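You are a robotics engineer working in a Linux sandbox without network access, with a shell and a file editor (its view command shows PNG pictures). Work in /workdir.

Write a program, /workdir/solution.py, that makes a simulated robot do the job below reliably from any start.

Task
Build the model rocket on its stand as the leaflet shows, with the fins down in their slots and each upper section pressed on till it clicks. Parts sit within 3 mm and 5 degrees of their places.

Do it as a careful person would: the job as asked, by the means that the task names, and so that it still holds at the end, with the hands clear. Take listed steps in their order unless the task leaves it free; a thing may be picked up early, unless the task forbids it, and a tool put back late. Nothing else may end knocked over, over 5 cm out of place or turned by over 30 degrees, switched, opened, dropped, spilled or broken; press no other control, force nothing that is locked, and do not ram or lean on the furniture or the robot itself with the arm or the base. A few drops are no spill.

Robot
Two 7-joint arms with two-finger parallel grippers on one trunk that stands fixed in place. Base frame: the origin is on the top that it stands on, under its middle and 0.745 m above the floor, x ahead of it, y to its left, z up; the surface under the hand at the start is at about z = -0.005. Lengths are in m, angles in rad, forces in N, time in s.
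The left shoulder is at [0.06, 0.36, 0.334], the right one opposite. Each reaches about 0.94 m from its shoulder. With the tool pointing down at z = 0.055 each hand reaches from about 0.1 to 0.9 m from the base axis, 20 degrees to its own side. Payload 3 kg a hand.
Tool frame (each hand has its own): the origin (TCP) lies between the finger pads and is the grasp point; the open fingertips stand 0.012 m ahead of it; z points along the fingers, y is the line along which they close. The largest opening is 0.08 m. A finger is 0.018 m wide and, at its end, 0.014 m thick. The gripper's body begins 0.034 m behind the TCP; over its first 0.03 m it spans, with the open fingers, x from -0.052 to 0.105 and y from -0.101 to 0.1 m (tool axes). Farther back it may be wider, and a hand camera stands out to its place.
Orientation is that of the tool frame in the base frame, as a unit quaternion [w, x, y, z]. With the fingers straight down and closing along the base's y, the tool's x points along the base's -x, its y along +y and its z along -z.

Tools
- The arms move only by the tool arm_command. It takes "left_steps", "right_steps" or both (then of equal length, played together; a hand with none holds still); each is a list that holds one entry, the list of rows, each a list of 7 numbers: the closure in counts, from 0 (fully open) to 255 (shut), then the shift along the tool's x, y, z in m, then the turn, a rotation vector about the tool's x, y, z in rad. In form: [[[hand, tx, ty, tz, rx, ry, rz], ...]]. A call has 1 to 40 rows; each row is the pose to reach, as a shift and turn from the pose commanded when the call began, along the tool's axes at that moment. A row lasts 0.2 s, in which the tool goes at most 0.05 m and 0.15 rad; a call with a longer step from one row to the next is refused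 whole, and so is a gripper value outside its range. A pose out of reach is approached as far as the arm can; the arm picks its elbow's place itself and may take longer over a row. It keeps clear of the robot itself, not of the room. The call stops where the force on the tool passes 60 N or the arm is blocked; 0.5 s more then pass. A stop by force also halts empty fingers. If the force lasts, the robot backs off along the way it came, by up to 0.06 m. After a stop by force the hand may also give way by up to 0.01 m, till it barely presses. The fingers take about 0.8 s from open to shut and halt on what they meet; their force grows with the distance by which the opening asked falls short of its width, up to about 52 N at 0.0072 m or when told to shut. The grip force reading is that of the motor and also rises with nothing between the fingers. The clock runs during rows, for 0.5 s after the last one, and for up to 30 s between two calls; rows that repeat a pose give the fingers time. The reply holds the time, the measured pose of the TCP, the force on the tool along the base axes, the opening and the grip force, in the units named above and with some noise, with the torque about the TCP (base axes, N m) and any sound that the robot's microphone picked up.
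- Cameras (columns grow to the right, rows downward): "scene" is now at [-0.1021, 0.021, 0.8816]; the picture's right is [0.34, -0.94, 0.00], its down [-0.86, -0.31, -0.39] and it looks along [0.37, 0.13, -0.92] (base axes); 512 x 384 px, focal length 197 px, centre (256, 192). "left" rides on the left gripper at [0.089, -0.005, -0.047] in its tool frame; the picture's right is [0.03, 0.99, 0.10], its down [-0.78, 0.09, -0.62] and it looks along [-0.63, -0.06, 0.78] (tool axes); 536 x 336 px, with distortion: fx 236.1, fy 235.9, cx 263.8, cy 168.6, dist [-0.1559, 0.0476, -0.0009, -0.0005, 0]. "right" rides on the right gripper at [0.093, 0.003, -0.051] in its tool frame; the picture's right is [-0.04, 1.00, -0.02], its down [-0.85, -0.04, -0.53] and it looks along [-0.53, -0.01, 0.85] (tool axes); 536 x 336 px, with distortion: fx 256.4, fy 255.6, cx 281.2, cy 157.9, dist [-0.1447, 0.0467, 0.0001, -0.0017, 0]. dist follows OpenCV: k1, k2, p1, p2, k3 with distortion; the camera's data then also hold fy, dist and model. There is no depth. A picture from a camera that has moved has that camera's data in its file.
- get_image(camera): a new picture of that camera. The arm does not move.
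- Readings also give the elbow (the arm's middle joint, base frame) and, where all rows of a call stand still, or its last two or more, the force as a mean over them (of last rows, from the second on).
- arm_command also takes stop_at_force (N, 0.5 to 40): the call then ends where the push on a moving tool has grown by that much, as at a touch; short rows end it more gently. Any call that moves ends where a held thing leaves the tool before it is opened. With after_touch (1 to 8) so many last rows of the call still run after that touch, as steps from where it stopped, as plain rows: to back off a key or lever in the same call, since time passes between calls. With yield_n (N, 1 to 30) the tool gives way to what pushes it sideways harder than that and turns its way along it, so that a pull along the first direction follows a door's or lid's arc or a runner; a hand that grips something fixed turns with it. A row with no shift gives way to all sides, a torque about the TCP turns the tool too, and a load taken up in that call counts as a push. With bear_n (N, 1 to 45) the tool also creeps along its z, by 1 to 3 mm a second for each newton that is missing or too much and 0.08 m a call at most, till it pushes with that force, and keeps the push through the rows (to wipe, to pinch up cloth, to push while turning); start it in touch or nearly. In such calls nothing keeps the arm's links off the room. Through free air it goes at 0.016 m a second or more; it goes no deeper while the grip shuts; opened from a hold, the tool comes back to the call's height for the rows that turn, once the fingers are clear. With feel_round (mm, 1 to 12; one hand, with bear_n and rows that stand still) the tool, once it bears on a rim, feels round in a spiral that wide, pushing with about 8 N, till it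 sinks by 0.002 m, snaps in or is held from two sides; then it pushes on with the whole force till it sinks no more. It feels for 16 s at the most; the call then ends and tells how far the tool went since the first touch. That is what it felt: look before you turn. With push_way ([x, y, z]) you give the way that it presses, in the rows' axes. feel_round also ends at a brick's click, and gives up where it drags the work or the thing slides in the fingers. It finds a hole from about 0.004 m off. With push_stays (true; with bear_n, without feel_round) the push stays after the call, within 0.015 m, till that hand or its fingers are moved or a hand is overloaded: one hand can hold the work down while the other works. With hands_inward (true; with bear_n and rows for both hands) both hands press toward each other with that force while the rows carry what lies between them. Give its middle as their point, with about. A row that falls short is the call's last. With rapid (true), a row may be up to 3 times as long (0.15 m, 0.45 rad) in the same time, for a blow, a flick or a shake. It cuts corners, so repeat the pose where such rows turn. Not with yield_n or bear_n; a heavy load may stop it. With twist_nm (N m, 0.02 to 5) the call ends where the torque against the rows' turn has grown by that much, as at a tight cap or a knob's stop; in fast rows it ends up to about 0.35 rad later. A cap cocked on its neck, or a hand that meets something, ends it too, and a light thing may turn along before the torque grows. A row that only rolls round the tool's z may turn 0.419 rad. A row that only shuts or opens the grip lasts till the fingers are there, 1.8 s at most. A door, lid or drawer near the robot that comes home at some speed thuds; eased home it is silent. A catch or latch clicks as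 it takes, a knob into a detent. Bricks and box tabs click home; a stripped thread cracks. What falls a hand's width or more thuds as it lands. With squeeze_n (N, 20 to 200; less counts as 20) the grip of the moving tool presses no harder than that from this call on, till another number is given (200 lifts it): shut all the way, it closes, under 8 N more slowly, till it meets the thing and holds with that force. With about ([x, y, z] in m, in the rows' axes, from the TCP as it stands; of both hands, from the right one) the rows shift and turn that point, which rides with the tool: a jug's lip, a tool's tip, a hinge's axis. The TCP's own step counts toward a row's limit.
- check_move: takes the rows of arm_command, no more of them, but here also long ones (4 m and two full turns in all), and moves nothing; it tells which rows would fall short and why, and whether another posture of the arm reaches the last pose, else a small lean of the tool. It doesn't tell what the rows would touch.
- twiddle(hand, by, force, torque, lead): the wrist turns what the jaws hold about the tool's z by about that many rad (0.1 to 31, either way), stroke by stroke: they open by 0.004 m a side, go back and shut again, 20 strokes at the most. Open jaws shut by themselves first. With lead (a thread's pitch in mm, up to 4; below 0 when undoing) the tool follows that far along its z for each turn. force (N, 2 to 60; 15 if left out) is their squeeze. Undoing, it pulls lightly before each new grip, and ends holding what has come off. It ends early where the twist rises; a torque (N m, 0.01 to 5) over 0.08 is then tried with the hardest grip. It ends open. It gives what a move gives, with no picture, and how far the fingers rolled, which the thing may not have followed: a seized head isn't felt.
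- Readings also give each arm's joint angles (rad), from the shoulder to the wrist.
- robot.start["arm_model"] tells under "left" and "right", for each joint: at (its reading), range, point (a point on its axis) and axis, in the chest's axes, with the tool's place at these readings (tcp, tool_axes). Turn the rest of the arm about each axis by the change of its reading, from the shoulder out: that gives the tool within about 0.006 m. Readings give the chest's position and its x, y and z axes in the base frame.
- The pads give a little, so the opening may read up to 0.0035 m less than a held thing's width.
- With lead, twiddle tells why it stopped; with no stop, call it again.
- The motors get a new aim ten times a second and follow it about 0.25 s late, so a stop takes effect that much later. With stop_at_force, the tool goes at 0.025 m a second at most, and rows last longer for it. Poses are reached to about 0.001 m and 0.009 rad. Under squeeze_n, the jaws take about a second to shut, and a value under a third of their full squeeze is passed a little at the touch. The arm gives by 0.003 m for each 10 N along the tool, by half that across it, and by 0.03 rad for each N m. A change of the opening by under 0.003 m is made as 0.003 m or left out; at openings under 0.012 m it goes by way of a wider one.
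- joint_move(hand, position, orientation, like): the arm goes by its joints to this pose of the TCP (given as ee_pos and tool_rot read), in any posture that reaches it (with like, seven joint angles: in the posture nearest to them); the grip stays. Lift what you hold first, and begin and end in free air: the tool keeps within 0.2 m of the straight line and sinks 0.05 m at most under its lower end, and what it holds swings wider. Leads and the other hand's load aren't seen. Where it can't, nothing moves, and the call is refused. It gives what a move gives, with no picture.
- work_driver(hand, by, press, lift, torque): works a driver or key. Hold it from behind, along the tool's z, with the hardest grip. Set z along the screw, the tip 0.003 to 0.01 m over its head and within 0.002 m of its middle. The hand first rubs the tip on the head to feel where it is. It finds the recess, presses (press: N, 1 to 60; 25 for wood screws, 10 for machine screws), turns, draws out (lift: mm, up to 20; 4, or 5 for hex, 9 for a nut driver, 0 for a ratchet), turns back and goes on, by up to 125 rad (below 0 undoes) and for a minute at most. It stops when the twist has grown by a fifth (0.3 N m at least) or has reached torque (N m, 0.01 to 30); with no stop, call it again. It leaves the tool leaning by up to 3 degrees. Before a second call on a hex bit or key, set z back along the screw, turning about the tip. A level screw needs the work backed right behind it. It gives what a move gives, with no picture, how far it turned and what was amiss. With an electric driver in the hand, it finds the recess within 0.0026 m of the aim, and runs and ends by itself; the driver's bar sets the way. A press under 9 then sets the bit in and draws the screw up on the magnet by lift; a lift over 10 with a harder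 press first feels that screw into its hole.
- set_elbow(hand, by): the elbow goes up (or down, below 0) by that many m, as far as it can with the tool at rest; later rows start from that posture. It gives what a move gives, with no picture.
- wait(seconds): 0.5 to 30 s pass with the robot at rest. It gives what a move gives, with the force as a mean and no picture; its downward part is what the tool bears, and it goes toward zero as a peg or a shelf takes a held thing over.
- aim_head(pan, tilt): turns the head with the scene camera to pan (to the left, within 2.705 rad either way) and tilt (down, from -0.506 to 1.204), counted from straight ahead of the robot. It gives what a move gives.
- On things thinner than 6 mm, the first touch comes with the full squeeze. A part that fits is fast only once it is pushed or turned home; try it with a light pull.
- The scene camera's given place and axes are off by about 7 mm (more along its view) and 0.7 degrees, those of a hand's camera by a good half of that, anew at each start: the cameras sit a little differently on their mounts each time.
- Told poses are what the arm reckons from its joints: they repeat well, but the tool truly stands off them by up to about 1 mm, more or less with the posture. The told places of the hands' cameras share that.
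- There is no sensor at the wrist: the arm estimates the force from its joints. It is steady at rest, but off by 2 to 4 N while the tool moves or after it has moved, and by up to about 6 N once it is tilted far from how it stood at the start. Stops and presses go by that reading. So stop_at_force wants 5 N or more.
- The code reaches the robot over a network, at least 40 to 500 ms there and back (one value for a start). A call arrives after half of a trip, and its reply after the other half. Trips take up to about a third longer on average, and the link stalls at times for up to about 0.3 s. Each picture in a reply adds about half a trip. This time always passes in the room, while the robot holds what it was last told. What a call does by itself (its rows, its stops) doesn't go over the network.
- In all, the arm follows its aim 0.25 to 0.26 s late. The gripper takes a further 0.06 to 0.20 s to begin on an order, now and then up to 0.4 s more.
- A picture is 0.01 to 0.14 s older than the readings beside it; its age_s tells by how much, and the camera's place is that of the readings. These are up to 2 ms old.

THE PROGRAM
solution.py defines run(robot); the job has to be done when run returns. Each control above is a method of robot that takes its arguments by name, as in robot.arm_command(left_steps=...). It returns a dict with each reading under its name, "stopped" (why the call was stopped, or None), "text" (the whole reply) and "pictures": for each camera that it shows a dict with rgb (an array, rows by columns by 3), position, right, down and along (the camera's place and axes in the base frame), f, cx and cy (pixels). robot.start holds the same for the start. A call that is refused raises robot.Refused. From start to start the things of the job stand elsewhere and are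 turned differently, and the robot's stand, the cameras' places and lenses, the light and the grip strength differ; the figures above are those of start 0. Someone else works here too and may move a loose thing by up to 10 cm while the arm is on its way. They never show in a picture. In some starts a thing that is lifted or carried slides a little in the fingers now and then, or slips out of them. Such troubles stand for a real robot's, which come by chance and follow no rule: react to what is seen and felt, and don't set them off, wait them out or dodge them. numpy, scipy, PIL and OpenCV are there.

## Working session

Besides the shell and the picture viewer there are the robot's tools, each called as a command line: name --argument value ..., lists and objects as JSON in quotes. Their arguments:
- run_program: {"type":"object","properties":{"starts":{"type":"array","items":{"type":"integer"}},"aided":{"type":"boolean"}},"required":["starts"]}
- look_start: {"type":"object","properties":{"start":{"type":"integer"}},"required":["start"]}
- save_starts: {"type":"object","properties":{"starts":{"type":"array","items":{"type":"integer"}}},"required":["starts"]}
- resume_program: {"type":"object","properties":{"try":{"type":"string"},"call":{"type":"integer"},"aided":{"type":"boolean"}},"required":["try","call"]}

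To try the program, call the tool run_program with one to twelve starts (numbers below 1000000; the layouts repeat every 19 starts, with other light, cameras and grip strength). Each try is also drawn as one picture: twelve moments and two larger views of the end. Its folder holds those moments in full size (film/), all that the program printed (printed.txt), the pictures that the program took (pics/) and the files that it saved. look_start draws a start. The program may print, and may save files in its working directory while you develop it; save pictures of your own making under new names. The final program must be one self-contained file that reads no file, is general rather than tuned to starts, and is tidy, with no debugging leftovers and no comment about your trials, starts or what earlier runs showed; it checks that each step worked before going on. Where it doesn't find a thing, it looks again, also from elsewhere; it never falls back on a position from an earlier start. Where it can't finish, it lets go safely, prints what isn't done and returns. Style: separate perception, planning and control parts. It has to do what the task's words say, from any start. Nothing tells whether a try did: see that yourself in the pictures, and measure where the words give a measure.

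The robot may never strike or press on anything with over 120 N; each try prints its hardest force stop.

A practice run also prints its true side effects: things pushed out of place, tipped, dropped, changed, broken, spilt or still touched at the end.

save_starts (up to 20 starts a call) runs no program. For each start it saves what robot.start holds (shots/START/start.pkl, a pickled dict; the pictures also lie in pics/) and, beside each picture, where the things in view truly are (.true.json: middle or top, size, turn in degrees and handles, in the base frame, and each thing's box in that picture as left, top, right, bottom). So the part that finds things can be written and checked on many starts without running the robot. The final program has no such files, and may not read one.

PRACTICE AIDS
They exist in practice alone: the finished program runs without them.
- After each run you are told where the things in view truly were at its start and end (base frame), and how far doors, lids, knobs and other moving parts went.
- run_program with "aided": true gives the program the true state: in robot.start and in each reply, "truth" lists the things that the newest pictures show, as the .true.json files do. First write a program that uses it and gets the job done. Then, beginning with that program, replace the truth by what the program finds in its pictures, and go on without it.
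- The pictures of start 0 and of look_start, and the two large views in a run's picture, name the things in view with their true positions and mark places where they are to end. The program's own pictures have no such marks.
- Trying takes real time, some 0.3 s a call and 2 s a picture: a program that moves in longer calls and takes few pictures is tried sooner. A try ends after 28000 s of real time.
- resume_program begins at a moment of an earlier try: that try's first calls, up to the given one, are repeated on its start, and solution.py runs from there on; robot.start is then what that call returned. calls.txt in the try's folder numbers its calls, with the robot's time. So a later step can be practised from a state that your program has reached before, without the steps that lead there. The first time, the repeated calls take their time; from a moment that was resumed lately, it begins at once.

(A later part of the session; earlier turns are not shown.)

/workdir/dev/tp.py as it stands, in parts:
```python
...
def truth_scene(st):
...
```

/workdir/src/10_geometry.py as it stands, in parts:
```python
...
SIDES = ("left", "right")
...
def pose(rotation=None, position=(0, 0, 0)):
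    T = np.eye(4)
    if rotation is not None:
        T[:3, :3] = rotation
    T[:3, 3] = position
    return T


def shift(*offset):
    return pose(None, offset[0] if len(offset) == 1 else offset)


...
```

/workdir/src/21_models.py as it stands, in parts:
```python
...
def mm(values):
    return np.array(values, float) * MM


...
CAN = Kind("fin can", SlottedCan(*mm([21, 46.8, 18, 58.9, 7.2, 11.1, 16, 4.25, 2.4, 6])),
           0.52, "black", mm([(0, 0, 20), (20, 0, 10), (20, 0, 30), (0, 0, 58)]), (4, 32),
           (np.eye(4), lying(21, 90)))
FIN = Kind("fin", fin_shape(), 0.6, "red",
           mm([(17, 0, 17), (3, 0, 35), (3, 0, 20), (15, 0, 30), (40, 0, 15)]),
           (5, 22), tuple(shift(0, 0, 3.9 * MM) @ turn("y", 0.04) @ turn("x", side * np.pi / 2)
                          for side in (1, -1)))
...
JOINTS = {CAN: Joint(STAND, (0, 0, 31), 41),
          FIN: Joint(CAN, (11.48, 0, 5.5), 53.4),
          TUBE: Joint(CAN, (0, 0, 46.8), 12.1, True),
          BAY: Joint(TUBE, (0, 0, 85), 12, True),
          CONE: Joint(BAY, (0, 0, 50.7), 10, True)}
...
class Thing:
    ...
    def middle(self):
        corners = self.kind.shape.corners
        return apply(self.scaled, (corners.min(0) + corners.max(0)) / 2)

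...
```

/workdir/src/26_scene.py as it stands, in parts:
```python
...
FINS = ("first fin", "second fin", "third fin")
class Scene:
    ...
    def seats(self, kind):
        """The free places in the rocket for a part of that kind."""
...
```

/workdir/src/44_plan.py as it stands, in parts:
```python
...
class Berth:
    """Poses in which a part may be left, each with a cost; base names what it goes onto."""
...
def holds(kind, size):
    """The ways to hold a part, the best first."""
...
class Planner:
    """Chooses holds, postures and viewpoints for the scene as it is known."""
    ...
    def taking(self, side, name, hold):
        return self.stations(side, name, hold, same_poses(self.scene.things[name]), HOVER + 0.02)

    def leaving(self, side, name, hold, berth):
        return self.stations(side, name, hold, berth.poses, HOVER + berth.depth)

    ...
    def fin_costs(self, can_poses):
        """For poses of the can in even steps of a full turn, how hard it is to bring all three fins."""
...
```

```bash
cd /workdir && cat src/44_plan.py src/60_arm.py dev/tp.py dev/tq.py
```

```text
# ======================================================================================
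# PLANNING: how to hold a part, where to take it from and where to leave it
# ======================================================================================

ROUND = turn("z", np.radians(np.arange(0, 360, 10)))
STAND_OFF = 0.075   # the open hand comes and goes that far along its fingers
HOVER = 0.04        # a held part comes and goes that far above where it is free


@dataclasses.dataclass(eq=False)
class Hold:
    """The tool's pose in the frame of a part, the part's width there and the opening to use."""

    pose: np.ndarray
    width: float
    opening: float
    cost: float = 0.0


@dataclasses.dataclass(eq=False)
class Berth:
    """Poses in which a part may be left, each with a cost; base names what it goes onto."""

    poses: np.ndarray
    costs: np.ndarray = 0.0
    base: str = None
    depth: float = 0.0


@dataclasses.dataclass(eq=False)
class Station:
    """A hand holds a part at that pose; its postures at the stand-off and at the hover."""

    side: str
    hold: Hold
    part: np.ndarray
    back: np.ndarray
    high: np.ndarray


# For each kind: the best lean of the fingers from the part's downward axis in degrees, and places
# for the middle of the pads as (x, z, width) in mm, the best first.
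GRIPS = {CAN: (0, [(0, 38, 42), (0, 24, 42)]),
         FIN: (8, [(24, 26, 4.1), (30, 21, 4.1)]),
         TUBE: (-65, [(0, 48, 42), (0, 72, 42), (0, 24, 42)]),
         BAY: (-65, [(0, 13, 42), (0, 50, 32)]),
         CONE: (-72, [(0, 14, 32), (0, 33, 31)])}


@functools.lru_cache(maxsize=20)
def holds(kind, size):
    """The ways to hold a part, the best first."""
    best_lean, places = GRIPS[kind]
    body, found = solids_of(Thing(kind, np.eye(4), size)), []
    # How the tool lies at the pads' place: as usual; else the other way round, or by the fingertips.
    manners = [(shift(0, 0, -3 * MM), 0),
               (shift(0, 0, -3 * MM) @ turn("z", np.pi), 2.5) if kind is FIN else (shift(0, 0, -7.5 * MM), 1.5)]
    for (rank, (x, z, width)), change, (manner, extra) in itertools.product(
            enumerate(places), range(-180, 180, 10), manners):
        T = shift(mm([x, 0, z]) * size) @ turn("y", np.radians(180 + best_lean + change)) @ manner
        if all((solid.distance(carry(T, HAND_BALLS)) > HAND_BALLS[:, 3] + 2 * MM).all() for solid in body):
            cost, width = 0.7 * rank + min(abs(change) / 35, 2) + extra, width * MM * size
            found += [Hold(T, width, width + 0.022, cost), Hold(T, width, width + 0.011, cost + 0.8)]
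    return sorted(found, key=lambda hold: hold.cost)


def spins(part):
    """The turns of a part about its axis, in degrees, that make no difference to a hand."""
    if part.kind is FIN:
        return np.zeros(1)
    if abs(part.pose[2, 2]) > 0.7:
        return np.arange(0, 360, 10)
    downward = np.degrees(bearing(-part.pose[2]))
    return downward + np.add.outer([0, 180], np.arange(-20, 21, 5)).ravel()


def same_poses(part):
    return part.pose @ turn("z", np.radians(spins(part)))


def shortfall(value, wanted):
    return np.maximum(0, 1 - value / wanted) ** 2


class Planner:
    """Chooses holds, postures and viewpoints for the scene as it is known."""

    HOPELESS = 30.0

    def __init__(self, scene, kins):
        self.scene, self.kins = scene, kins
        self.trunk = trunk_solids([kin.shoulder for kin in kins.values()])

    def parking(self, side):
        mirror = self.kins[side].mirror
        return np.array([-1.5 * mirror, -0.25, 0, -1.9, 0, 1.65, 0.78 * mirror])

    def space(self, side, opening, without=None, load=None, other_q=None):
        """The arm's free space; load is a part in the tool frame. By default the other arm is parked."""
        scene, mate = self.scene, other(side)
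        things = [thing for name, thing in scene.things.items() if name != without]
        solids = sum((solids_of(thing) for thing in things + scene.leaflets + scene.clutter), self.trunk)
        other_arm = arm_obstacle(self.kins[mate], self.parking(mate) if other_q is None else other_q)
        hand = np.vstack([hand_balls(opening)] + ([load_balls(load)] if load else []))
        return Space(self.kins[side], solids, other_arm, scene.floor, scene.yard, hand)

    def survey_postures(self, side, mount, shots):
        """For each shot (eye, target, roll) of the left camera, postures for it or its mirror image."""
        kin, flip = self.kins[side], -self.kins[side].mirror
        for eye, target, roll in shots:
            eye, target = np.array([eye, (*target, 0)]) * [1, flip, 1]
            camera = frame(target - eye, heading(flip * roll + np.pi / 2), eye)
            yield kin.postures((camera @ inv(mount))[None], 60, 0.15)[0]

    def lookouts(self, side, mount, target, distance, slopes, eyes=()):
        """Postures from which the hand's camera sees the target, and not as from one of the eyes."""
        cameras = []
        for slope, angle in itertools.product(slopes, np.arange(12) * np.pi / 6):
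            way = heading(angle) * np.cos(slope) + UP * np.sin(slope)
            eye = target + way * distance
            if all(angle_between(way, known - target) > 0.6 for known in eyes) and self.scene.open_to(target, eye):
                cameras += [frame(-way, heading(angle + roll), eye) for roll in (np.pi / 2, -np.pi / 2)]
        return self.kins[side].postures(np.reshape(cameras, (-1, 4, 4)) @ inv(mount), 24, 0.25)[0]

    def stations(self, side, name, hold, poses, rise):
        """For each pose of the part, the cost to take or leave it there, and the two postures for that."""
        kin, space = self.kins[side], self.space(side, hold.opening, name)
        costs, postures = np.full(len(poses), np.inf), np.zeros((len(poses), 2, 7))
        height = space.table_clearance(poses @ hold.pose)
        chosen = np.flatnonzero(height > 1.2 * MM)
        tools = poses[chosen] @ hold.pose
        legs = np.array([[tools @ shift(0, 0, -STAND_OFF * share), shift(0, 0, rise * share) @ tools]
                         for share in (0, 0.3, 0.6, 1)])
        room = space.hand_clearance(legs, table=False).min((0, 1))
        free = room > 1.5 * MM
        if not free.any():
            return costs, postures
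        q, index = kin.postures(tools[free], 28 if len(poses) > 12 else 50, 0.12)
        index = np.flatnonzero(free)[index]
        ends = kin.follow(np.array([q, q]), legs[-1][:, index], 3)
        slack = np.minimum(kin.slack(q), kin.slack(ends).min(0))
        sweep = (norm(ends - q) / [[STAND_OFF], [rise]]).max(0)
        cost = (4 * shortfall(slack, 0.6) + 0.15 * np.maximum(sweep - 3, 0) + 2 * shortfall(room[index], 0.012)
                + shortfall(height[chosen[index]], 0.005) + 0.05 * np.sum(q[:, [2, 4]] ** 2, 1))
        order = [i for i in np.lexsort((cost, index)) if slack[i] > 0.1 and sweep[i] < 11]
        order = [i for n, i in enumerate(order) if n < 10 or index[order[n - 10]] != index[i]]
        gaps = space.link_clearance(np.vstack([q[order], *ends[:, order]])).reshape(3, -1).min(0)
        for i, gap in zip(order, gaps):
            total, j = cost[i] + 2 * shortfall(gap, 0.03), chosen[index[i]]
            if gap > 0 and total < costs[j]:
                costs[j], postures[j] = total, ends[:, i]
        return costs, postures

    def taking(self, side, name, hold):
        return self.stations(side, name, hold, same_poses(self.scene.things[name]), HOVER + 0.02)

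    def leaving(self, side, name, hold, berth):
        return self.stations(side, name, hold, berth.poses, HOVER + berth.depth)

    def berth(self, name):
        """The part's place in the rocket."""
        part = self.scene.things[name]
        joint, seats = JOINTS[part.kind], self.scene.seats(part.kind)
        poses = seats if part.kind is FIN else shift(seats[0, :3, 3]) @ ROUND
        costs = self.fin_costs(poses) if part.kind is CAN else np.zeros(len(poses))
        return Berth(poses, costs - costs.min(), joint.base.name, joint.depth * MM * part.size)

    def fin_costs(self, can_poses):
        """For poses of the can in even steps of a full turn, how hard it is to bring all three fins."""
        size, joint = self.scene.size, JOINTS[FIN]
        berth = Berth(can_poses @ shift(mm(joint.seat) * size), depth=joint.depth * MM * size)
        costs = np.full(len(can_poses), self.HOPELESS)
        for hold, side in itertools.product(holds(FIN, size)[:40], SIDES):
            base = hold.cost + np.median([self.taking(side, name, hold)[0][0] for name in FINS])
            open_poses = costs > base + 0.7
            if open_poses.any():
                later = self.leaving(side, CAN.name, hold, dataclasses.replace(berth, poses=berth.poses[open_poses]))
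                costs[open_poses] = np.minimum(costs[open_poses], base + later[0])
        return np.tile(costs.reshape(3, -1).sum(0), 3)

    def pick(self, name, berth, penalty):
        """The station to take the part from so that it can be left in the berth, or None.

        penalty(side, hold) adds to the cost of a choice."""
        part, best, best_cost = self.scene.things[name], None, np.inf
        for hold, side in itertools.product(holds(part.kind, part.size), SIDES):
            base = hold.cost + penalty(side, hold)
            if base + 0.3 > best_cost:
                continue
            costs, postures = self.taking(side, name, hold)
            if base + costs.min() < best_cost:
                later = self.leaving(side, name, hold, berth)[0]
                costs = base + costs + [(later + np.roll(berth.costs, round(spin / 10))).min()
                                        for spin in spins(part)]
                i = costs.argmin()
                if costs[i] < best_cost:
                    best, best_cost = Station(side, hold, same_poses(part)[i], *postures[i]), costs[i]
        self.last_cost = best_cost
        return best

    def place(self, side, name, hold, berth):
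        """The station to leave the held part in the berth, or None."""
        costs, postures = self.leaving(side, name, hold, berth)
        i = (costs + berth.costs).argmin()
        return Station(side, hold, berth.poses[i], *postures[i]) if np.isfinite(costs[i]) else None

    def free_spots(self, name):
        """A few places on the table with room all round, near the part and the stand."""
        scene = self.scene
        grid = level_grid(scene.yard + [[-0.08], [0.08]], scene.floor, 0.02).reshape(-1, 3)
        room = np.min([solid.distance(grid + UP * 0.02) for solid in self.space("left", 0, name).solids], 0)
        way = norm(grid - scene.things[name].middle) + norm(grid - scene.things[STAND.name].middle)
        free = (room > 0.06) & (grid[:, 0] > 0.1)
        return thin_out(grid[free], (np.minimum(room, 0.12) - 0.1 * way)[free], 0.1)[:4]

    def stopover(self, name, berth, penalty):
        """A berth on the table that the part can be brought to, and from there to the given one; or None."""
        part = self.scene.things[name]
        resting = [shift(spot) @ yaw @ at_rest(part.kind, rest, part.size).pose
                   for spot in self.free_spots(name) for rest in part.kind.rests[:1] for yaw in ROUND[::3]]
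        poses = np.reshape(resting, (-1, 1, 4, 4)) @ (ROUND[:1] if part.kind is FIN else ROUND[::18])
        costs, limit = np.full((2, len(poses)), np.inf), np.inf
        for hold, side in itertools.product(holds(part.kind, part.size), SIDES):
            if hold.cost > limit or not resting:
                break
            ends = np.array([self.taking(side, name, hold)[0].min() + penalty(side, hold),
                             self.leaving(side, name, hold, berth)[0].min()]) + hold.cost
            if (ends < np.median(costs, 1)).any():
                there = self.leaving(side, name, hold, Berth(poses.reshape(-1, 4, 4)))[0]
                costs = np.minimum(costs, ends[:, None] + there.reshape(len(poses), -1).min(1))
                if np.isfinite(costs.sum(0).min()):
                    limit = min(limit, hold.cost + 0.7)
        return Berth(poses[costs.sum(0).argmin()]) if np.isfinite(limit) else None


# ======================================================================================
# CONTROL: one arm
# ======================================================================================

class Trouble(Exception):
    """A step did not work."""


class Arm:
    """Moves one arm and its gripper and takes pictures with its camera."""

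    FULL_OPENING = 0.08

    def __init__(self, robot, side, readings):
        self.robot, self.side, self.readings = robot, side, readings
        self.kin = Kinematics(robot.start, side)
        self.mount = inv(self.tool) @ told_pose(robot.start["pictures"][side])
        self.opening = self.FULL_OPENING

    def reading(self, name):
        return np.array(self.readings[f"{self.side}_{name}"])

    @property
    def tool(self):
        return pose(Rotation.from_quat(np.roll(self.reading("tool_rot"), -1)).as_matrix(),
                    self.reading("ee_pos"))

    @property
    def q(self):
        return self.kin.from_reading(self.reading("joint angles"))

    @property
    def width(self):
        return float(self.reading("width"))

    @property
    def force(self):
        return self.reading("ft_force")

    def note(self, reply):
        self.readings.update(reply)
        return reply

    def play(self, poses, **options):
        """Runs through the tool poses, one row each."""
        closure = round(255 * (1 - self.opening / self.FULL_OPENING))
        rows = [[closure] + to_step(inv(self.tool) @ T).tolist() for T in poses]
        return self.note(self.robot.arm_command(**{f"{self.side}_steps": [rows]}, **options))

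    def move(self, *goals, step=0.02, **options):
        """Goes on straight ways through the goals."""
        poses = [self.tool]
        for goal in goals:
            poses += between(poses[-1], goal, step, 0.12)
        return self.play(poses[1:], **options)

    def grip(self, opening, **options):
        self.opening = opening
        return self.play([self.tool] * 2, **options)

    def hop(self, q):
        T = self.kin.tool(q)
        return self.note(self.robot.joint_move(
            hand=self.side, position=T[:3, 3].tolist(), like=self.kin.to_reading(q).tolist(),
            orientation=np.roll(Rotation.from_matrix(T[:3, :3]).as_quat(), 1).tolist()))

    def rest(self, seconds=0.5):
        return self.note(self.robot.wait(seconds=seconds))

    def look(self):
        self.rest()
        picture = self.robot.get_image(camera=self.side)["pictures"][self.side]
        view = View(picture, self.side, self.tool, round(self.width, 4))
        view.place(view.tool @ self.mount)
        return view


exec(open('/workdir/dev/load.py').read())
import json
KIND={'rocket stand':STAND,'fin can':CAN,'body tube':TUBE,'payload bay':BAY,'nose cone':CONE,'fin holder':HOLDER,'leaflet':LEAFLET}
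start=pickle.load(open('/workdir/shots/0/start.pkl','rb')); KINS={s:Kinematics(start,s) for s in SIDES}
def truth_scene(st):
    L=[]
    for f in glob.glob(f'/workdir/shots/{st}/pics/*.true.json'):
        d=json.load(open(f)); L+=d if isinstance(d,list) else d.get('things',d)
    for f in glob.glob(f'/workdir/runs/00[79]_start{st}/data.pkl'):
        for e in pickle.load(open(f,'rb'))[:10]: L+=e['truth']
    if st==12: L.append(dict(name='fin holder',centre=[.25,-.2,0],size=[.14,.034,.017],yaw=-100,tilt=0))
    T={(t['name'],tuple(t['centre'])):t for t in L}.values()
    s=[t for t in T if t['name']=='rocket stand'][0]; S=Scene([k.shoulder for k in KINS.values()]); S.floor=s['foot_top_z'][0]; S.size=s['size'][0]/.12
    for t in T:
        if t['name'] not in KIND:
            if t['name']!='rocket fin':
                a,b,c=np.array(t['size'])/2; S.clutter.append(Thing(Kind('clutter',Blocks([box((-a,a),(-b,b),(-c,c))],1,[])),shift(t['centre'])@turn('z',np.radians(t['yaw']))))
            continue
        k=KIND[t['name']]; z={HOLDER:t['size'][0]/.14,LEAFLET:t['size'][0]/.42}.get(k,S.size)
        th=at_rest(k,k.rests[0],z); th=th.at(shift(0,0,S.floor)@turn('z',np.radians(t['yaw']-30*(k is CAN)))@th.pose); th=th.at(shift((t['centre']-th.middle)*[1,1,0])@th.pose)
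        if k is LEAFLET: S.leaflets.append(th)
        else: S.things[k.name]=th
    for n,i in zip(FINS,(-1,0,1)): S.things[n]=Thing(FIN,slot_in_holder(S.things[HOLDER.name],i,S.size),S.size)
    return S
def dry(S):
    P=Planner(S,KINS); out=[]
    for n in (CAN.name,*FINS,TUBE.name,BAY.name,CONE.name):
        t=time.time(); b=P.berth(n); p=P.pick(n,b,lambda s,h:0); part=S.things[n]
        if not p:
            r=P.stopover(n,b,lambda s,h:0)
            if r:
                p=P.pick(n,r,lambda s,h:0); out.append('RELAY %s %.1f %s'%(p.side,p.hold.cost,r.poses[0,:2,3].round(2))); part=S.things[n]=part.at(r.poses[0]); p=P.pick(n,b,lambda s,h:0)
        if p:
            h=Hold(inv(part.pose)@p.part@p.hold.pose,p.hold.width,p.hold.opening); q=P.place(p.side,n,h,b); S.things[n]=part.at(q.part)
            out.append('%s %s h%.1f c%.1f %.0fs'%(n[-3:],p.side[0],p.hold.cost,P.last_cost,time.time()-t))
        else: out.append(n[-3:]+' NONE %.0fs'%(time.time()-t)); S.things[n]=part.at(b.poses[0])
        S.built.append(n)
    return out
if __name__=='__main__':
    for st in range(int(sys.argv[1]),19,2): print(st,' | '.join(dry(truth_scene(st))))
__name__='x'; exec(open('/workdir/dev/tp.py').read())
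def show(c): return ''.join('.' if not np.isfinite(x) else str(min(9,int(x))) for x in c)
for st in (2,8,11,13,3):
    S=truth_scene(st); P=Planner(S,KINS); poses=shift(S.seats(CAN)[0,:3,3])@ROUND
    b=Berth(poses@shift(mm(JOINTS[FIN].seat)*S.size),depth=.0534*S.size); print(st,S.things['stand'].middle)
    H=holds(Thing(FIN,np.eye(4),S.size))
    for side in SIDES:
        C=np.array([h.cost+P.leaving(side,CAN.name,h,b)[0] for h in H]); fl=np.array([h.pose[1,1]<0 for h in H])
        sp=P.space(side,H[0].opening,CAN.name)
        print(' ',side[0],show(C[0]),show(C[~fl].min(0)),show(C[fl].min(0)),'hand',show(np.where((c:=sp.hand_clearance(b.poses@H[0].pose))>.0015,c*300,np.inf)))
        print('    take',[show([P.taking(side,n,h)[0][0] for h in H[:12]]) for n in FINS])
print([(round(h.cost,1),round(np.degrees(np.arctan2(-h.pose[0,2],-h.pose[2,2])))) for h in H])
for st in (10,1):
    S=truth_scene(st); P=Planner(S,KINS); c=S.things[CONE.name]; dry(S); S.things[CONE.name]=c; print(st,c.pose[:3,2:].T,[l.pose[:2].round(2).tolist() for l in S.leaflets])
    H=holds(c); print([(round(h.cost,1),round(np.degrees(np.arctan2(-h.pose[0,2],-h.pose[2,2])))) for h in H])
    for side in SIDES: print(show([P.taking(side,CONE.name,h)[0].min() for h in H]),show([P.leaving(side,CONE.name,h,P.berth(CONE.name))[0].min() for h in H]))
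```

```bash
cd /workdir && cat dev/ex.py dev/e1.py dev/load.py dev/x0.py dev/t8.py dev/collect.py dev/sub.py; ls runs
```

```text
# experiment harness (aided)
KIND={'rocket stand':STAND,'fin can':CAN,'rocket fin':FIN,'body tube':TUBE,'payload bay':BAY,'nose cone':CONE,'fin holder':HOLDER}
def truth_thing(t,s):
    k=KIND[t['name']]; T=shift(t['centre'])@turn('z',np.radians(t['yaw']))@turn('y',np.radians(t['tilt']) if t['tilt']>45 else 0)
    if k is CAN: T=T@turn('z',np.radians(-30))
    if k is HOLDER: s=t['size'][0]/0.14
    th=Thing(k,T,s); return th.at(shift(t['centre']-th.middle)@T)
class X:
    def __init__(X,robot):
        X.robot=robot; X.R=dict(robot.start); X.A={s:Arm(robot,s,X.R) for s in SIDES}; X.TR={}; X.log=[]
        X.tnote(robot.start); gi=robot.get_image
        X.R.update(robot.arm_command(**{s+'_steps':[[[0,0,0,(robot.start[s+'_ee_pos'][2]-0.47)*i/6,0,0,0] for i in range(1,7)]] for s in SIDES}))
        X.floor=X.TR['rocket stand'][0]['foot_top_z'][0]; X.s=X.TR['rocket stand'][0]['size'][0]/0.12
        X.T={}
    def tnote(X,r):
        for t in r['truth']:
            L=X.TR.setdefault(t['name'],[])
            if t['name'] in('leaflet','rocket fin'): L[:]=[x for x in L if norm(np.subtract(x['centre'],t['centre']))>0.02]+[t]
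            else: L[:]=[t]
    def truth(X,cam='scene',show=True):
        r=X.robot.get_image(camera=cam); X.tnote(r)
        if show: print('   truth',[(t['name'][-4:],t['centre'],t['yaw'],t['tilt']) for t in r['truth'] if t['name'] in KIND and norm(np.subtract(t['centre'],X.TR['rocket stand'][0]['centre'])[:2])<.07])
    def space(X,s,skip=(),opening=0.08):
        so=trunk_solids([X.A[k].kin.shoulder for k in SIDES])
        for L in X.TR.values():
            for t in L:
                if t['name'] in KIND and X.T: continue
                so.append(Solid(shift(t['centre'])@turn('z',np.radians(t['yaw'])),np.array(t['size'])/2*[1,.6,1],0,0.005))
        for n,t in X.T.items():
            if n not in skip:
                c=t.kind.shape.corners*t.size; so.append(Solid(t.pose@shift((c.min(0)+c.max(0))/2),np.ptp(c,axis=0)/2*([1,1,1] if t.kind is not STAND else [.3,.3,1])))
        o=X.A[other(s)]
        return Space(X.A[s].kin,so,arm_obstacle(o.kin,o.q),X.floor,opening,np.array([[0,0,.02,.05]]) if skip else None)
    def goq(X,s,Q,sp):
        a=X.A[s]
        for q in Q:
            way=Router(sp,a.q,q).find()
            if way is None: continue
            for p,n in zip(way,way[1:]):
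                for h in hops(a.kin,p,n): a.hop(h)
            return True
        raise Trouble('no way')
    def options(X,s,Ts,sp,ends=None):
        a=X.A[s]; Ts=np.array(Ts); Q,i=a.kin.postures(Ts,60,0.2); c=sp.clearance(Q); sl=a.kin.slack(Q)
        if ends is not None:
            Q2=a.kin.follow(Q,np.array(ends)[i],4); sl=np.minimum(sl,a.kin.slack(Q2)); c=np.minimum(c,sp.link_clearance(Q2))
        o=np.argsort(0.2*norm(Q-a.q)+10*np.maximum(0,0.5-sl)+100*(0.04-c)); return Q[o],i[o]
    def go(X,s,Ts,skip=(),ends=None):
        sp=X.space(s,skip); Q,i=X.options(s,Ts,sp,ends); print('   go',len(Q),sp.clearance(Q[:1]),X.A[s].kin.slack(Q[:1])); X.goq(s,Q[:1],sp); return i[0]
    def park(X,s):
        m=1 if s=='left' else -1
        return X.goq(s,[np.array([m*1.5,-0.25,0,-1.9,0,1.65,-m*0.78])],X.space(s))
    def survey(X,s):
        a=X.A[s]; V=[a.look()]; m=1 if s=='left' else -1
        for pos,tgt,yaw in (((0.36,0.6,0.55),(0.36,0.55),0),((0.42,0.35,0.58),(0.47,0.3),0.6),((0.5,0.12,0.58),(0.48,0.1),0),((0.3,0.04,0.48),(0.22,0.08),-1.57)):
            pos=np.multiply(pos,[1,m,1]); X.go(s,[frame(np.array([tgt[0],tgt[1]*m,0])-pos,heading(m*yaw+np.pi/2),pos)@inv(a.mount)]); V.append(a.look())
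        X.truth(s,False)
        a.mount=calibrate_mount(V)
        for n,L in X.TR.items():
            if n in KIND:
                for j,t in enumerate(L): X.T[n.split()[1]+(str(j) if n=='rocket fin' else '')]=truth_thing(t,X.s)
    def say(X,tag,a,goal=None):
        r=X.R; print(tag,'t%.1f'%r['time_s'],'err' if goal is not None else '',np.r_[(a.tool[:3,3]-goal[:3,3]),to_step(a.tool@inv(goal))[3:]].__mul__(1000).round(2) if goal is not None else '','F',a.force,'w',a.width,a.reading('grasp_force'),r['stopped'],[l[:150] for l in extra(r)])
    def refit(X,n,V,spread,lat=(.004,.004,0),**k):
        t=X.T[n]; o=[u for m,u in X.T.items() if m!=n]
        f=fit(slide([t],V,lattice(lat,.0007),o),V,spread,o,expected=t.pose,**k); X.T[n]=f
        print('   fit',n,((f.pose[:3,3]-t.pose[:3,3])*1000).round(2),np.degrees(to_step(f.pose@inv(t.pose))[3:]).round(2),'size %.4f'%f.size,'support',edge_support(traces(f,V,o)).round(2))
        for tr in traces(f,V,o):
            p=tr.pixels; X.log.append(tile(tr.view,p,(p.min(0)+p.max(0))/2,int(np.ptp(p,axis=0).max()+60),400,.6))
        return f
    def save(X):
        for i in range(0,len(X.log),12): sheet(X.log[i:i+12],4,f'fit{i//12}.png')
def run(robot):
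    x=X(robot)
    try: job(x)
    finally: x.save(); print(' '*2500)
def job(x):
    s='right'; a=x.A[s]
    x.park('left'); x.robot.aim_head(pan=0.0,tilt=1.15); x.truth('scene',False); x.survey(s)
    V=[]
    for yaw in (0,2,-2):
        x.go(s,[shift(x.T['stand'].middle+[0,0,.11])@turn('z',yaw+d)@turn('y',np.pi-0.3) for d in (-.3,0,.3)]); V.append(a.look())
    st=x.refit('stand',V,[.003,.003,.003,0,0,0,.02])
    for n,t in x.T.items():
        if n!='holder': t.size=st.size
    def pick(n,Gs,opening,spread):
        t=x.T[n]; a.grip(opening)
        i=x.go(s,[t.pose@G@shift(0,0.02,-.07) for G in Gs],ends=[t.pose@G for G in Gs]); G=Gs[i]; x.say('jm',a,t.pose@G@shift(0,0.02,-.07))
        V=[a.look()]; g=t.pose@G@shift(0,-0.02,-.055); a.move(g); x.say('mv',a,g); V.append(a.look()); x.say('rest',a,g)
        t=x.refit(n,V,spread); g=t.pose@G
        a.move(g@shift(0,0,-.04),g); x.say('at',a,g); a.move(g); x.say('again',a,g)
        a.grip(0); x.say('shut',a,g); G=inv(t.pose)@a.tool
        a.move(shift(0,0,.06)@a.tool); x.say('lift',a)
        x.T[n]=t.at(a.tool@inv(G)); t=x.refit(n,[a.look()],[.001,.0005,.001,.005,.02,.005,0],about=a.tool)
        return inv(t.pose)@a.tool
    def place(n,G,base,seats,depth,force):
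        S=seats(x.T[base]); up=lambda h,T: shift(0,0,h)@T
        i=x.go(s,[up(depth+.04,T@G) for T in S],[n],[T@G for T in S]); V=[]
        for y in (-.025,.025):
            a.move(up(depth+.025,S[i]@G@shift(0,y,0))); V.append(a.look())
        t=x.T.pop(n); b=x.refit(base,V,[.003,.003,.003,.005,.005,.05,0]); x.T[n]=t
        g=seats(b)[i]@G
        a.move(up(depth+.003,g)); x.say('above',a,g); a.move(up(depth+.003,g)); x.say('above',a,g)
        v=a.look(); x.T[n]=t.at(a.tool@inv(G)); x.refit(n,[v],[.001,.0005,.001,.005,.02,.005,0],about=a.tool)
        for h in (depth-.004,depth-.009,-.003):
            a.move(up(h,g),step=.002,stop_at_force=7); x.say('down',a,g)
            if x.R['stopped']: break
        a.rest(); x.say('rest',a,g); x.truth(s)
        for f in force:
            a.move(up(-.015,a.tool),step=.001,stop_at_force=f); x.say('press %g'%f,a,g); x.truth(s)
        a.grip(a.width+.02); x.say('open',a,g); a.move(a.tool@shift(0,0,-.05)); x.T[n]=t.at(seats(b)[i]); x.refit(n,[a.look()],[.001,.001,.003,.005,.005,.05,0]); x.truth(s)
    sz=st.size; Y=np.arange(12)*np.pi/6
    G=pick('can',[shift(0,0,.039*sz)@turn('z',p)@turn('y',np.pi) for p in Y[::2]],.07,[.003,.003,.002,0,0,.05,0])
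    place('can',G,'stand',lambda b:[shift(b.place(0,0,31)[:3,3])@turn('z',p) for p in Y],.041*sz,[])
    for j in range(3):
        G=pick('fin%d'%j,[shift(.024,0,.027)@turn('y',np.pi+0.15)],.03,[.003,.003,.002,.005,.005,.03,0])
        place('fin%d'%j,G,'can',lambda b:[b.pose@turn('z',j*THIRD)@shift(.01148*sz,0,.006*sz)],.053*sz,[])
    for n,base,h,al,seat,depth in (('tube','can',.052,-60,47,.012),('bay','tube',.013,-65,85,.012),('cone','bay',.014,-75,50,.010)):
        G=pick(n,[shift(0,0,h*sz)@turn('y',np.pi+np.radians(al))],.07,[.003,.003,.002,.01,.01,.03,0])
        place(n,G,base,lambda b:[shift(b.place(0,0,seat)[:3,3])@turn('z',p) for p in Y],depth*sz,[15,15,15])
import sys,glob,pickle,time,os
for f in sorted(glob.glob('/workdir/src/*.py')): exec(compile(open(f).read(),f,'exec'))
exec(open('/workdir/dev/x0.py').read())
SETS=sorted(glob.glob('/workdir/runs/00[79]_*/data.pkl'))
def tile(view,pts,centre,w,out=400,gamma=0.8,cols=None):
    c=np.round(centre); im=cv2.getRectSubPix(view.rgb,(w|1,w|1),(float(c[0]),float(c[1]))); k=out/(w|1)
    im=cv2.resize(im,(out,out),interpolation=cv2.INTER_CUBIC); im=(255*(im/255)**gamma).astype(np.uint8)
    for i,p in enumerate(pts):
        v=(p-c+(w|1)/2)*k
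        if 0<=v[0]<out-1 and 0<=v[1]<out-1: im[int(v[1]-.5):int(v[1]-.5)+2,int(v[0]-.5):int(v[0]-.5)+2]=(0,255,0) if cols is None else cols[i]
    return im
def sheet(tiles,n,name='/workdir/v/a.png'):
    tiles=list(tiles)
    while len(tiles)%n: tiles.append(tiles[0]*0)
    cv2.imwrite(name,np.vstack([np.hstack(tiles[i:i+n]) for i in range(0,len(tiles),n)])[:,:,::-1])
def dataset(f,tags=None,own=False):
    st=int(f.split('start')[1].split('/')[0]); d=pickle.load(open(f,'rb')); cal=pickle.load(open('/workdir/dev/cal.pkl','rb'))[st]; V=[]
    for e in d:
        if e['side']=='scene': v=View(e['pic'])
        else: v=View(e['pic'],e['side'],rp(e['read'],e['side']),0.08); v.place(v.told@from_step(cal['cam'][e['side']]))
        v.tag=e['tag']; v.truth=e['truth']
        if tags is None or e['tag'] in tags: V.append(v)
    K=dict(stand=STAND,can=CAN,fin=FIN,tube=TUBE,bay=BAY,cone=CONE,holder=HOLDER)
    return st,V,[Thing(K[k],T@np.diag([1/norm(T[:3,0])]*3+[1]),norm(T[:3,0])) for k,T in cal['objs']],cal
import pickle,time
np.set_printoptions(precision=3,suppress=True,linewidth=200)
def rp(r,s):
    q=r[s+'_tool_rot']; return pose(Rotation.from_quat(q[1:]+q[:1]).as_matrix(),r[s+'_ee_pos'])
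def jm(robot,K,s,q):
    T=K.tool(q); qq=Rotation.from_matrix(T[:3,:3]).as_quat()
    try:
        return robot.joint_move(hand=s,position=T[:3,3].tolist(),orientation=np.roll(qq,1).tolist(),like=K.to_reading(q).tolist())
    except robot.Refused as e:
        print('refused',e); return None
def extra(r): return [l for l in r['text'].split('\n') if not l.startswith(('left_','right_','chest','head','time','left joints','right joints'))]
exec(open('/workdir/dev/load.py').read())
for f in SETS[int(sys.argv[1])::2]:
    st,V,T,cal=dataset(f,('raised','survey'))
    def err(t): return min(norm(t.middle-u.middle)*1000+(20*angle_between(t.pose[:3,2],u.pose[:3,2]))+(20*angle_between(t.pose[:3,0],u.pose[:3,0]) if t.kind is FIN else 0) for u in T if u.kind is t.kind)
    t=time.time(); S=Scene([(.06,.36,0),(.06,-.36,0)]); S.survey(V)
    print(st,'%.0fs dz %.1f ds %.3f'%(time.time()-t,(S.floor-cal['z'])*1000,S.size-cal['s']),len(S.things),{n[-4:]:round(float(err(t)),1) for n,t in S.things.items()},len(S.clutter),[c.middle[:2].round(2).tolist() for c in S.clutter if min(norm(c.middle-t.middle) for t in T)<.12])
def run(robot):
    K={s:Kinematics(robot.start,s) for s in SIDES}
    M={}
    for s in SIDES:
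        p=robot.start['pictures'][s]; U,_,V=np.linalg.svd(np.stack([p['right'],p['down'],p['along']],1)); M[s]=inv(rp(robot.start,s))@pose(U@V,p['position'])
    S={}; data=[]; TR={}
    def note(r):
        for t in r['truth']:
            L=TR.setdefault(t['name'],[])
            if t['name'] in('leaflet','rocket fin'): L[:]=[x for x in L if norm(np.subtract(x['centre'],t['centre']))>0.02]+[t]
            else: L[:]=[t]
    note(robot.start)
    floor=TR['rocket stand'][0]['foot_top_z'][0]
    S['r']=robot.arm_command(**{s+'_steps':[[[0,0,0,(robot.start[s+'_ee_pos'][2]-0.47)*i/6,0,0,0] for i in range(1,7)]] for s in SIDES})
    def cur(s): return K[s].from_reading(S['r'][s+'_joint angles'])
    def space(s):
        so=trunk_solids([K[k].shoulder for k in SIDES])
        for L in TR.values():
            for t in L:
                h=np.array(t['size'])/2
                if t['tilt']>45: h=h[[2,1,0]]
                so.append(Solid(shift(t['centre'])@turn('z',np.radians(t['yaw'])),h,0,0.005))
        return Space(K[s],so,arm_obstacle(K[other(s)],cur(other(s))),floor,0.08)
    def goq(s,Q,sp):
        for q in Q:
            w=time.time(); way=Router(sp,cur(s),q).find()
            if way is None: print('noway',time.time()-w); continue
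            for a,b in zip(way,way[1:]):
                for h in hops(K[s],a,b):
                    q0=cur(s); t0=S['r']['time_s']
                    r=jm(robot,K[s],s,h)
                    if r is None: print('REF',s,q0.round(3).tolist(),h.round(3).tolist(),cur(other(s)).round(3).tolist()); break
                    S['r']=r
                    if abs(cur(s)-h).max()>0.15 or extra(r): print('DEV',s,h,cur(s),extra(r))
                if r is None: break
            if r: return True
        return False
    def options(s,Ts,sp,cost=0):
        Ts=np.array(Ts); cost=np.zeros(len(Ts))+cost; ok=sp.hand_clearance(Ts)>0.015; Ts=Ts[ok]; cost=cost[ok]
        if not len(Ts): return np.zeros((0,7))
        Q,i=K[s].postures(Ts,60,0.15); ok=sp.link_clearance(Q)>0.015; Q=Q[ok]
        return Q[np.argsort(norm(Q-cur(s))+cost[i[ok]]+2*np.maximum(0,0.55-K[s].frames(Q)[:,3,2,3])*5)]
    def snap(s,tag):
        if s!='scene': S['r']=robot.wait(seconds=0.5)
        r=robot.get_image(camera=s); note(r)
        data.append(dict(tag=tag,side=s,pic=r['pictures'][s],read={k:v for k,v in S['r'].items() if k not in('pictures','truth','text')},truth=r['truth']))
    def park(s):
        m=1 if s=='left' else -1
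        return goq(s,[np.array([m*1.5,-0.25,0,-1.9,0,1.65,-m*0.78])],space(s))
    for s in SIDES: snap(s,'raised')
    park('right')
    for s in SIDES:
        m=1 if s=='left' else -1
        for pos,tgt,yaw in (((0.5,0.12,0.58),(0.48,0.1),0),((0.3,0.04,0.48),(0.22,0.08),-1.57),((0.42,0.35,0.58),(0.47,0.3),0.6),((0.36,0.6,0.55),(0.36,0.55),0)):
            pos=np.multiply(pos,[1,m,1]); T=frame(np.array([tgt[0],tgt[1]*m,0])-pos,heading(m*yaw+np.pi/2),pos)@inv(M[s]); sp=space(s)
            if goq(s,options(s,[T],sp)[::3][:3],sp): snap(s,'survey')
            else: print('fail survey',s,pos)
        park(s)
    robot.aim_head(pan=0.0,tilt=1.15); snap('scene','scene')
    rng=np.random.default_rng(int(robot.start['left_ee_pos'][0]*1e4))
    for s in ('right','left'):
        for name in ('rocket stand','fin can','fin holder','body tube','payload bay','nose cone'):
            if name not in TR: continue
            c=np.array(TR[name][0]['centre'])
            best=min(SIDES,key=lambda k:abs(norm(c[:2]-K[k].shoulder[:2])-0.52))
            if best!=s: continue
            used=[]
            for n in range(3 if name[0] in 'rf' else 2):
                c=np.array(TR[name][0]['centre'])
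                Ts=[];cs=[];az=[]
                tilt=rng.uniform(-0.4,0.6); d=rng.uniform(0.13,0.17)+0.02*(name[0]=='r')
                for yaw in np.arange(12)*np.pi/6:
                    for dd in (0,0.03,0.06):
                        T=turn('z',yaw)@turn('y',np.pi-tilt); C=T@M[s]
                        T[:3,3]=c-C[:3,2]*(d+dd)-C[:3,3]
                        if all(abs(wrap(yaw-u))>1.0 for u in used): Ts.append(T); cs.append(dd*60)
                sp=space(s)
                if goq(s,options(s,Ts,sp,np.array(cs))[::5][:3],sp):
                    snap(s,name); used.append(bearing(K[s].tool(cur(s))[:3,1])-np.pi/2)
                else: print('fail',name)
        if s=='right': park(s)
    pickle.dump(data,open('data.pkl','wb'))
    print(' '*2500)
def sub(f,a,b):
    s=open(f).read(); assert s.count(a)==1,(f,s.count(a),a); open(f,'w').write(s.replace(a,b))
def cut(f,a,b,new):
    s=open(f).read(); i=s.index(a); j=s.index(b,i+1) if b else len(s); open(f,'w').write(s[:i]+new+s[j:])
002_start0
003_start2
004_start16
005_start16
006_start0
007_start0
007_start1
007_start6
008_start18
008_start37
008_start56
009_start10
009_start11
009_start13
009_start14
009_start16
009_start17
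009_start2
009_start3
009_start5
009_start8
010_start0
011_start0
011_start4
012_start0
013_start0
014_start0
```

View /workdir/start0/pics/000_scene.png

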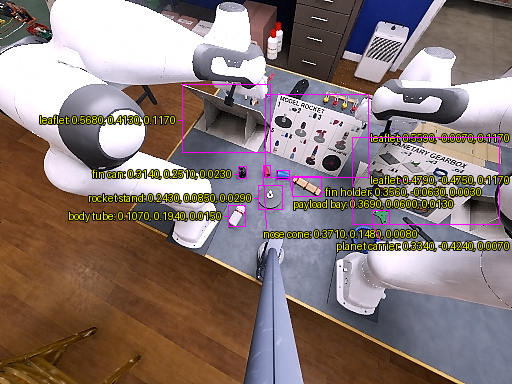

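```bash
cd /workdir && export OMP_NUM_THREADS=1 OPENBLAS_NUM_THREADS=1 && cat > dev/tq.py <<'E'
__name__='x'; exec(open('/workdir/dev/tp.py').read())
def show(c): return ''.join('.' if not np.isfinite(x) else str(min(9,int(x))) for x in c)
for st in (2,11,13):
    S=truth_scene(st); P=Planner(S,KINS); poses=shift(S.seats(CAN)[0,:3,3])@ROUND
    b=Berth(poses@shift(mm(JOINTS[FIN].seat)*S.size),depth=.0534*S.size); print(st,{n:t.middle.round(2).tolist() for n,t in S.things.items()})
    H=holds(FIN,S.size); print(len(H))
    for side in SIDES:
        tk=np.array([[P.taking(side,n,h)[0][0] for h in H] for n in FINS])
        C=np.array([h.cost+P.leaving(side,CAN.name,h,b)[0] for h in H]); fl=np.array([h.pose[1,1]<0 for h in H])
        print(' ',side[0],show(C[0]),show(C[~fl].min(0)),show(C[fl].min(0)))
        for t in tk: print('    take',show(t),show((C+t[:,None]).min(0)))
    print(P.fin_costs(poses)[:12].round(1))
print([(round(h.cost,1),round(np.degrees(np.arctan2(-h.pose[0,2],-h.pose[2,2])))) for h in H])
E
python3 dev/tq.py
```

```text
2 {'stand': [0.21, 0.24, 0.03], 'fin can': [0.29, -0.19, 0.03], 'body tube': [0.42, 0.06, 0.02], 'payload bay': [0.3, -0.03, 0.02], 'nose cone': [0.23, -0.11, 0.01], 'fin holder': [0.31, -0.29, 0.01], 'first fin': [0.28, -0.25, 0.03], 'second fin': [0.31, -0.29, 0.03], 'third fin': [0.34, -0.33, 0.03]}
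220
  l .................................... .432334.................522221123444 .6568........9..........86544444688.
    take 120.1.1....20.....1.....................................0....................00.................1..0.....................00.....1........................................................................................... .5...........................5456555
    take 2.1.1.2.....1.....1.....................................0....................00.................1..0.....................00.....1........................................................................................... .5...........................5456555
    take 3.1.1.3.1...1.1...1.1....1......1...................1...0....................10.................1..0.....................10.....1........................................................................................... .54556..................743333334555
  r 00001..................1000000100000 000002.210000000011112.1000000000000 22234..54345545433333463222222222222
    take ..5.3.......5.....3.............................................................................3...............................3........................................................................................... 444457.................4444544445554
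    take ..4.3.......4.....3.............................................................................3...............................3........................................................................................... 333346.................4444444335443
    take ..322...1...3.1..22.2....1......1...................2.........................3................22.........................3....22........................................................................................... 332345...54444444.77...3333333224443
[37.8 37.8 37.9 38.2 38.8 41.  64.  63.8 65.1 65.  64.6 38.1]
11 {'stand': [0.09, -0.2, 0.03], 'fin can': [0.13, 0.12, 0.02], 'body tube': [0.38, 0.05, 0.01], 'payload bay': [0.27, 0.15, 0.01], 'nose cone': [0.22, 0.07, 0.01], 'fin holder': [0.32, -0.18, 0.0], 'first fin': [0.32, -0.14, 0.02], 'second fin': [0.32, -0.18, 0.02], 'third fin': [0.33, -0.23, 0.02]}
216
  l .00011.....2........................ 100000110111113.......22322123...... 333222332333334.......56............
    take 00000.0111.00....00.....11.1............................0...................00................00..00.1.................001...001....0..1...1........1..........1..............................1......................... 210111121223213.......64433234......
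    take 00000.0011.00....00.....01.1............................0...................00................00..00.1.................001...001....0..1...1...................1........................................................ 210111121223213.......63433234......
    take 00000.0.11.00....00......1.1............................0...................00................00..0..1.................00....00........1................................................................................ 210111121223213........4............
  r .................................... 5432222234.......................... ..7655666......7....................
    take 23121.2214.31....21.....21.4............................2...................31................21..22.4.................314...215....2..4...4...................5........................................................ .....54455..........................
    take 33231.3514.32....31.....51.4............................3...................41................31..34.4.................41....31.....4..4................................................................................ .....55555..........................
    take .4231...14.42....31......1.4................................................42................31...4.4.................42....31.....4..4................................................................................ .....55555..........................
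[ 9.   7.1  7.9 34.2 35.2 36.4 62.  62.1 61.7 62.3 62.5 37.4]
13 {'stand': [0.17, -0.24, 0.03], 'fin can': [0.24, 0.12, 0.03], 'body tube': [0.06, 0.17, 0.02], 'payload bay': [0.38, -0.03, 0.02], 'nose cone': [0.16, -0.03, 0.01], 'fin holder': [0.28, -0.12, 0.01], 'first fin': [0.29, -0.07, 0.03], 'second fin': [0.28, -0.12, 0.03], 'third fin': [0.27, -0.17, 0.03]}
216
  l 101.....0000........................ 0000000000001......3222.2332.....100 3222222222223......5.............433
    take 0000010101.00.1..00..1..10.1....1.......................0...................00................001.0111.................001...001.1..11.1...1...................1........................................................ 0000111110001......6.....65......211
    take 0000010101.0021..00..1..00.1...21.......................0...................00................001.0111.................001...001.1..01.1...1...................1........................................................ 0000111110001......6645.555......211
    take 0000010101.0030..00..1..00.1...20.......................0...................00................001.0111.................001...001.1..01.1...0...................1........................................................ 0000011110001......7656.655......211
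  r .................................... 322222322224....................4333 6577...55577......................76
    take 1213121303.21.2..21..2..30.3....2.......................1...................21................312.1313.................215...214.2..31.3...4...................4........................................................ 55444455556........................6
    take 3.2314331...241..31..4..21.....31.......................3....................2................314.331...................24...31..4..31.....4............................................................................ 44444444445........................5
    take .43225.314.4341..22..5..21.4...31.......................4....................3................22..4.25..................34...225.....2.5...3...................5........................................................ 44444444445........................5
[ 9.3 36.8 36.  60.8 61.  61.3 61.4 61.3 38.3  8.9  8.  31.8]
[(0.0, 8), (0.3, -2), (0.3, 18), (0.6, -12), (0.6, 28), (0.7, 8), (0.8, 8), (0.9, -22), (0.9, 38), (1.0, -2), (1.0, 18), (1.1, -2), (1.1, 18), (1.1, -32), (1.1, 48), (1.3, -12), (1.3, 28), (1.4, -12), (1.4, 28), (1.4, -42), (1.4, 58), (1.5, 8), (1.6, -22), (1.6, 38), (1.7, -22), (1.7, 38), (1.7, 68), (1.8, -2), (1.8, 18), (1.8, -32), (1.8, 48), (1.9, -32), (1.9, 48), (2.0, -172), (2.0, -162), (2.0, -112), (2.0, -102), (2.0, -92), (2.0, -82), (2.0, -72), (2.0, -62), (2.0, 78), (2.0, 88), (2.0, 98), (2.0, 108), (2.0, 158), (2.0, 168), (2.0, 178), (2.1, -12), (2.1, 28), (2.1, 58), (2.2, -42), (2.2, 58), (2.4, -22), (2.4, 38), (2.4, 68), (2.5, 8), (2.5, 68), (2.6, -32), (2.6, 48), (2.7, -172), (2.7, -162), (2.7, -152), (2.7, -102), (2.7, -92), (2.7, -82), (2.7, 78), (2.7, 88), (2.7, 98), (2.7, 108), (2.7, 118), (2.7, 128), (2.7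, 148), (2.7, 158), (2.7, 168), (2.7, 178), (2.8, -2), (2.8, 18), (2.8, -172), (2.8, -162), (2.8, -112), (2.8, -102), (2.8, -92), (2.8, -82), (2.8, -72), (2.8, -62), (2.8, 78), (2.8, 88), (2.8, 98), (2.8, 108), (2.8, 158), (2.8, 168), (2.8, 178), (2.9, 58), (3.1, -12), (3.1, 28), (3.2, 8), (3.2, 68), (3.3, 8), (3.4, -22), (3.4, 38), (3.5, -2), (3.5, 18), (3.5, -172), (3.5, -162), (3.5, -152), (3.5, -102), (3.5, -92), (3.5, -82), (3.5, 78), (3.5, 88), (3.5, 98), (3.5, 108), (3.5, 118), (3.5, 128), (3.5, 148), (3.5, 158), (3.5, 168), (3.5, 178), (3.6, -2), (3.6, 18), (3.6, -32), (3.6, 48), (3.8, -12), (3.8, 28), (3.9, -12), (3.9, 28), (3.9, -42), (3.9, 58), (4.0, 8), (4.1, -22), (4.1, 38), (4.2, -22), (4.2, 38), (4.2, 68), (4.3, -2), (4.3, 18), (4.3, -32), (4.3, 48), (4.4, -32), (4.4, 48), (4.5, -172), (4.5, -162), (4.5, -112), (4.5, -102), (4.5, -92), (4.5, -82), (4.5, -72), (4.5, -62), (4.5, 78), (4.5, 88), (4.5, 98), (4.5, 108), (4.5, 158), (4.5, 168), (4.5, 178), (4.6, -12), (4.6, 28), (4.6, 58), (4.7, -42), (4.7, 58), (4.9, -22), (4.9, 38), (4.9, 68), (5.0, 68), (5.1, -32), (5.1, 48), (5.2, -172), (5.2, -162), (5.2, -152), (5.2, -102), (5.2, -92), (5.2, -82), (5.2, 78), (5.2, 88), (5.2, 98), (5.2, 108), (5.2, 118), (5.2, 128), (5.2, 148), (5.2, 158), (5.2, 168), (5.2, 178), (5.3, -172), (5.3, -162), (5.3, -112), (5.3, -102), (5.3, -92), (5.3, -82), (5.3, -72), (5.3, -62), (5.3, 78), (5.3, 88), (5.3, 98), (5.3, 108), (5.3, 158), (5.3, 168), (5.3, 178), (5.4, 58), (5.7, 68), (6.0, -172), (6.0, -162), (6.0, -152), (6.0, -102), (6.0, -92), (6.0, -82), (6.0, 78), (6.0, 88), (6.0, 98), (6.0, 108), (6.0, 118), (6.0, 128), (6.0, 148), (6.0, 158), (6.0, 168), (6.0, 178)]
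```

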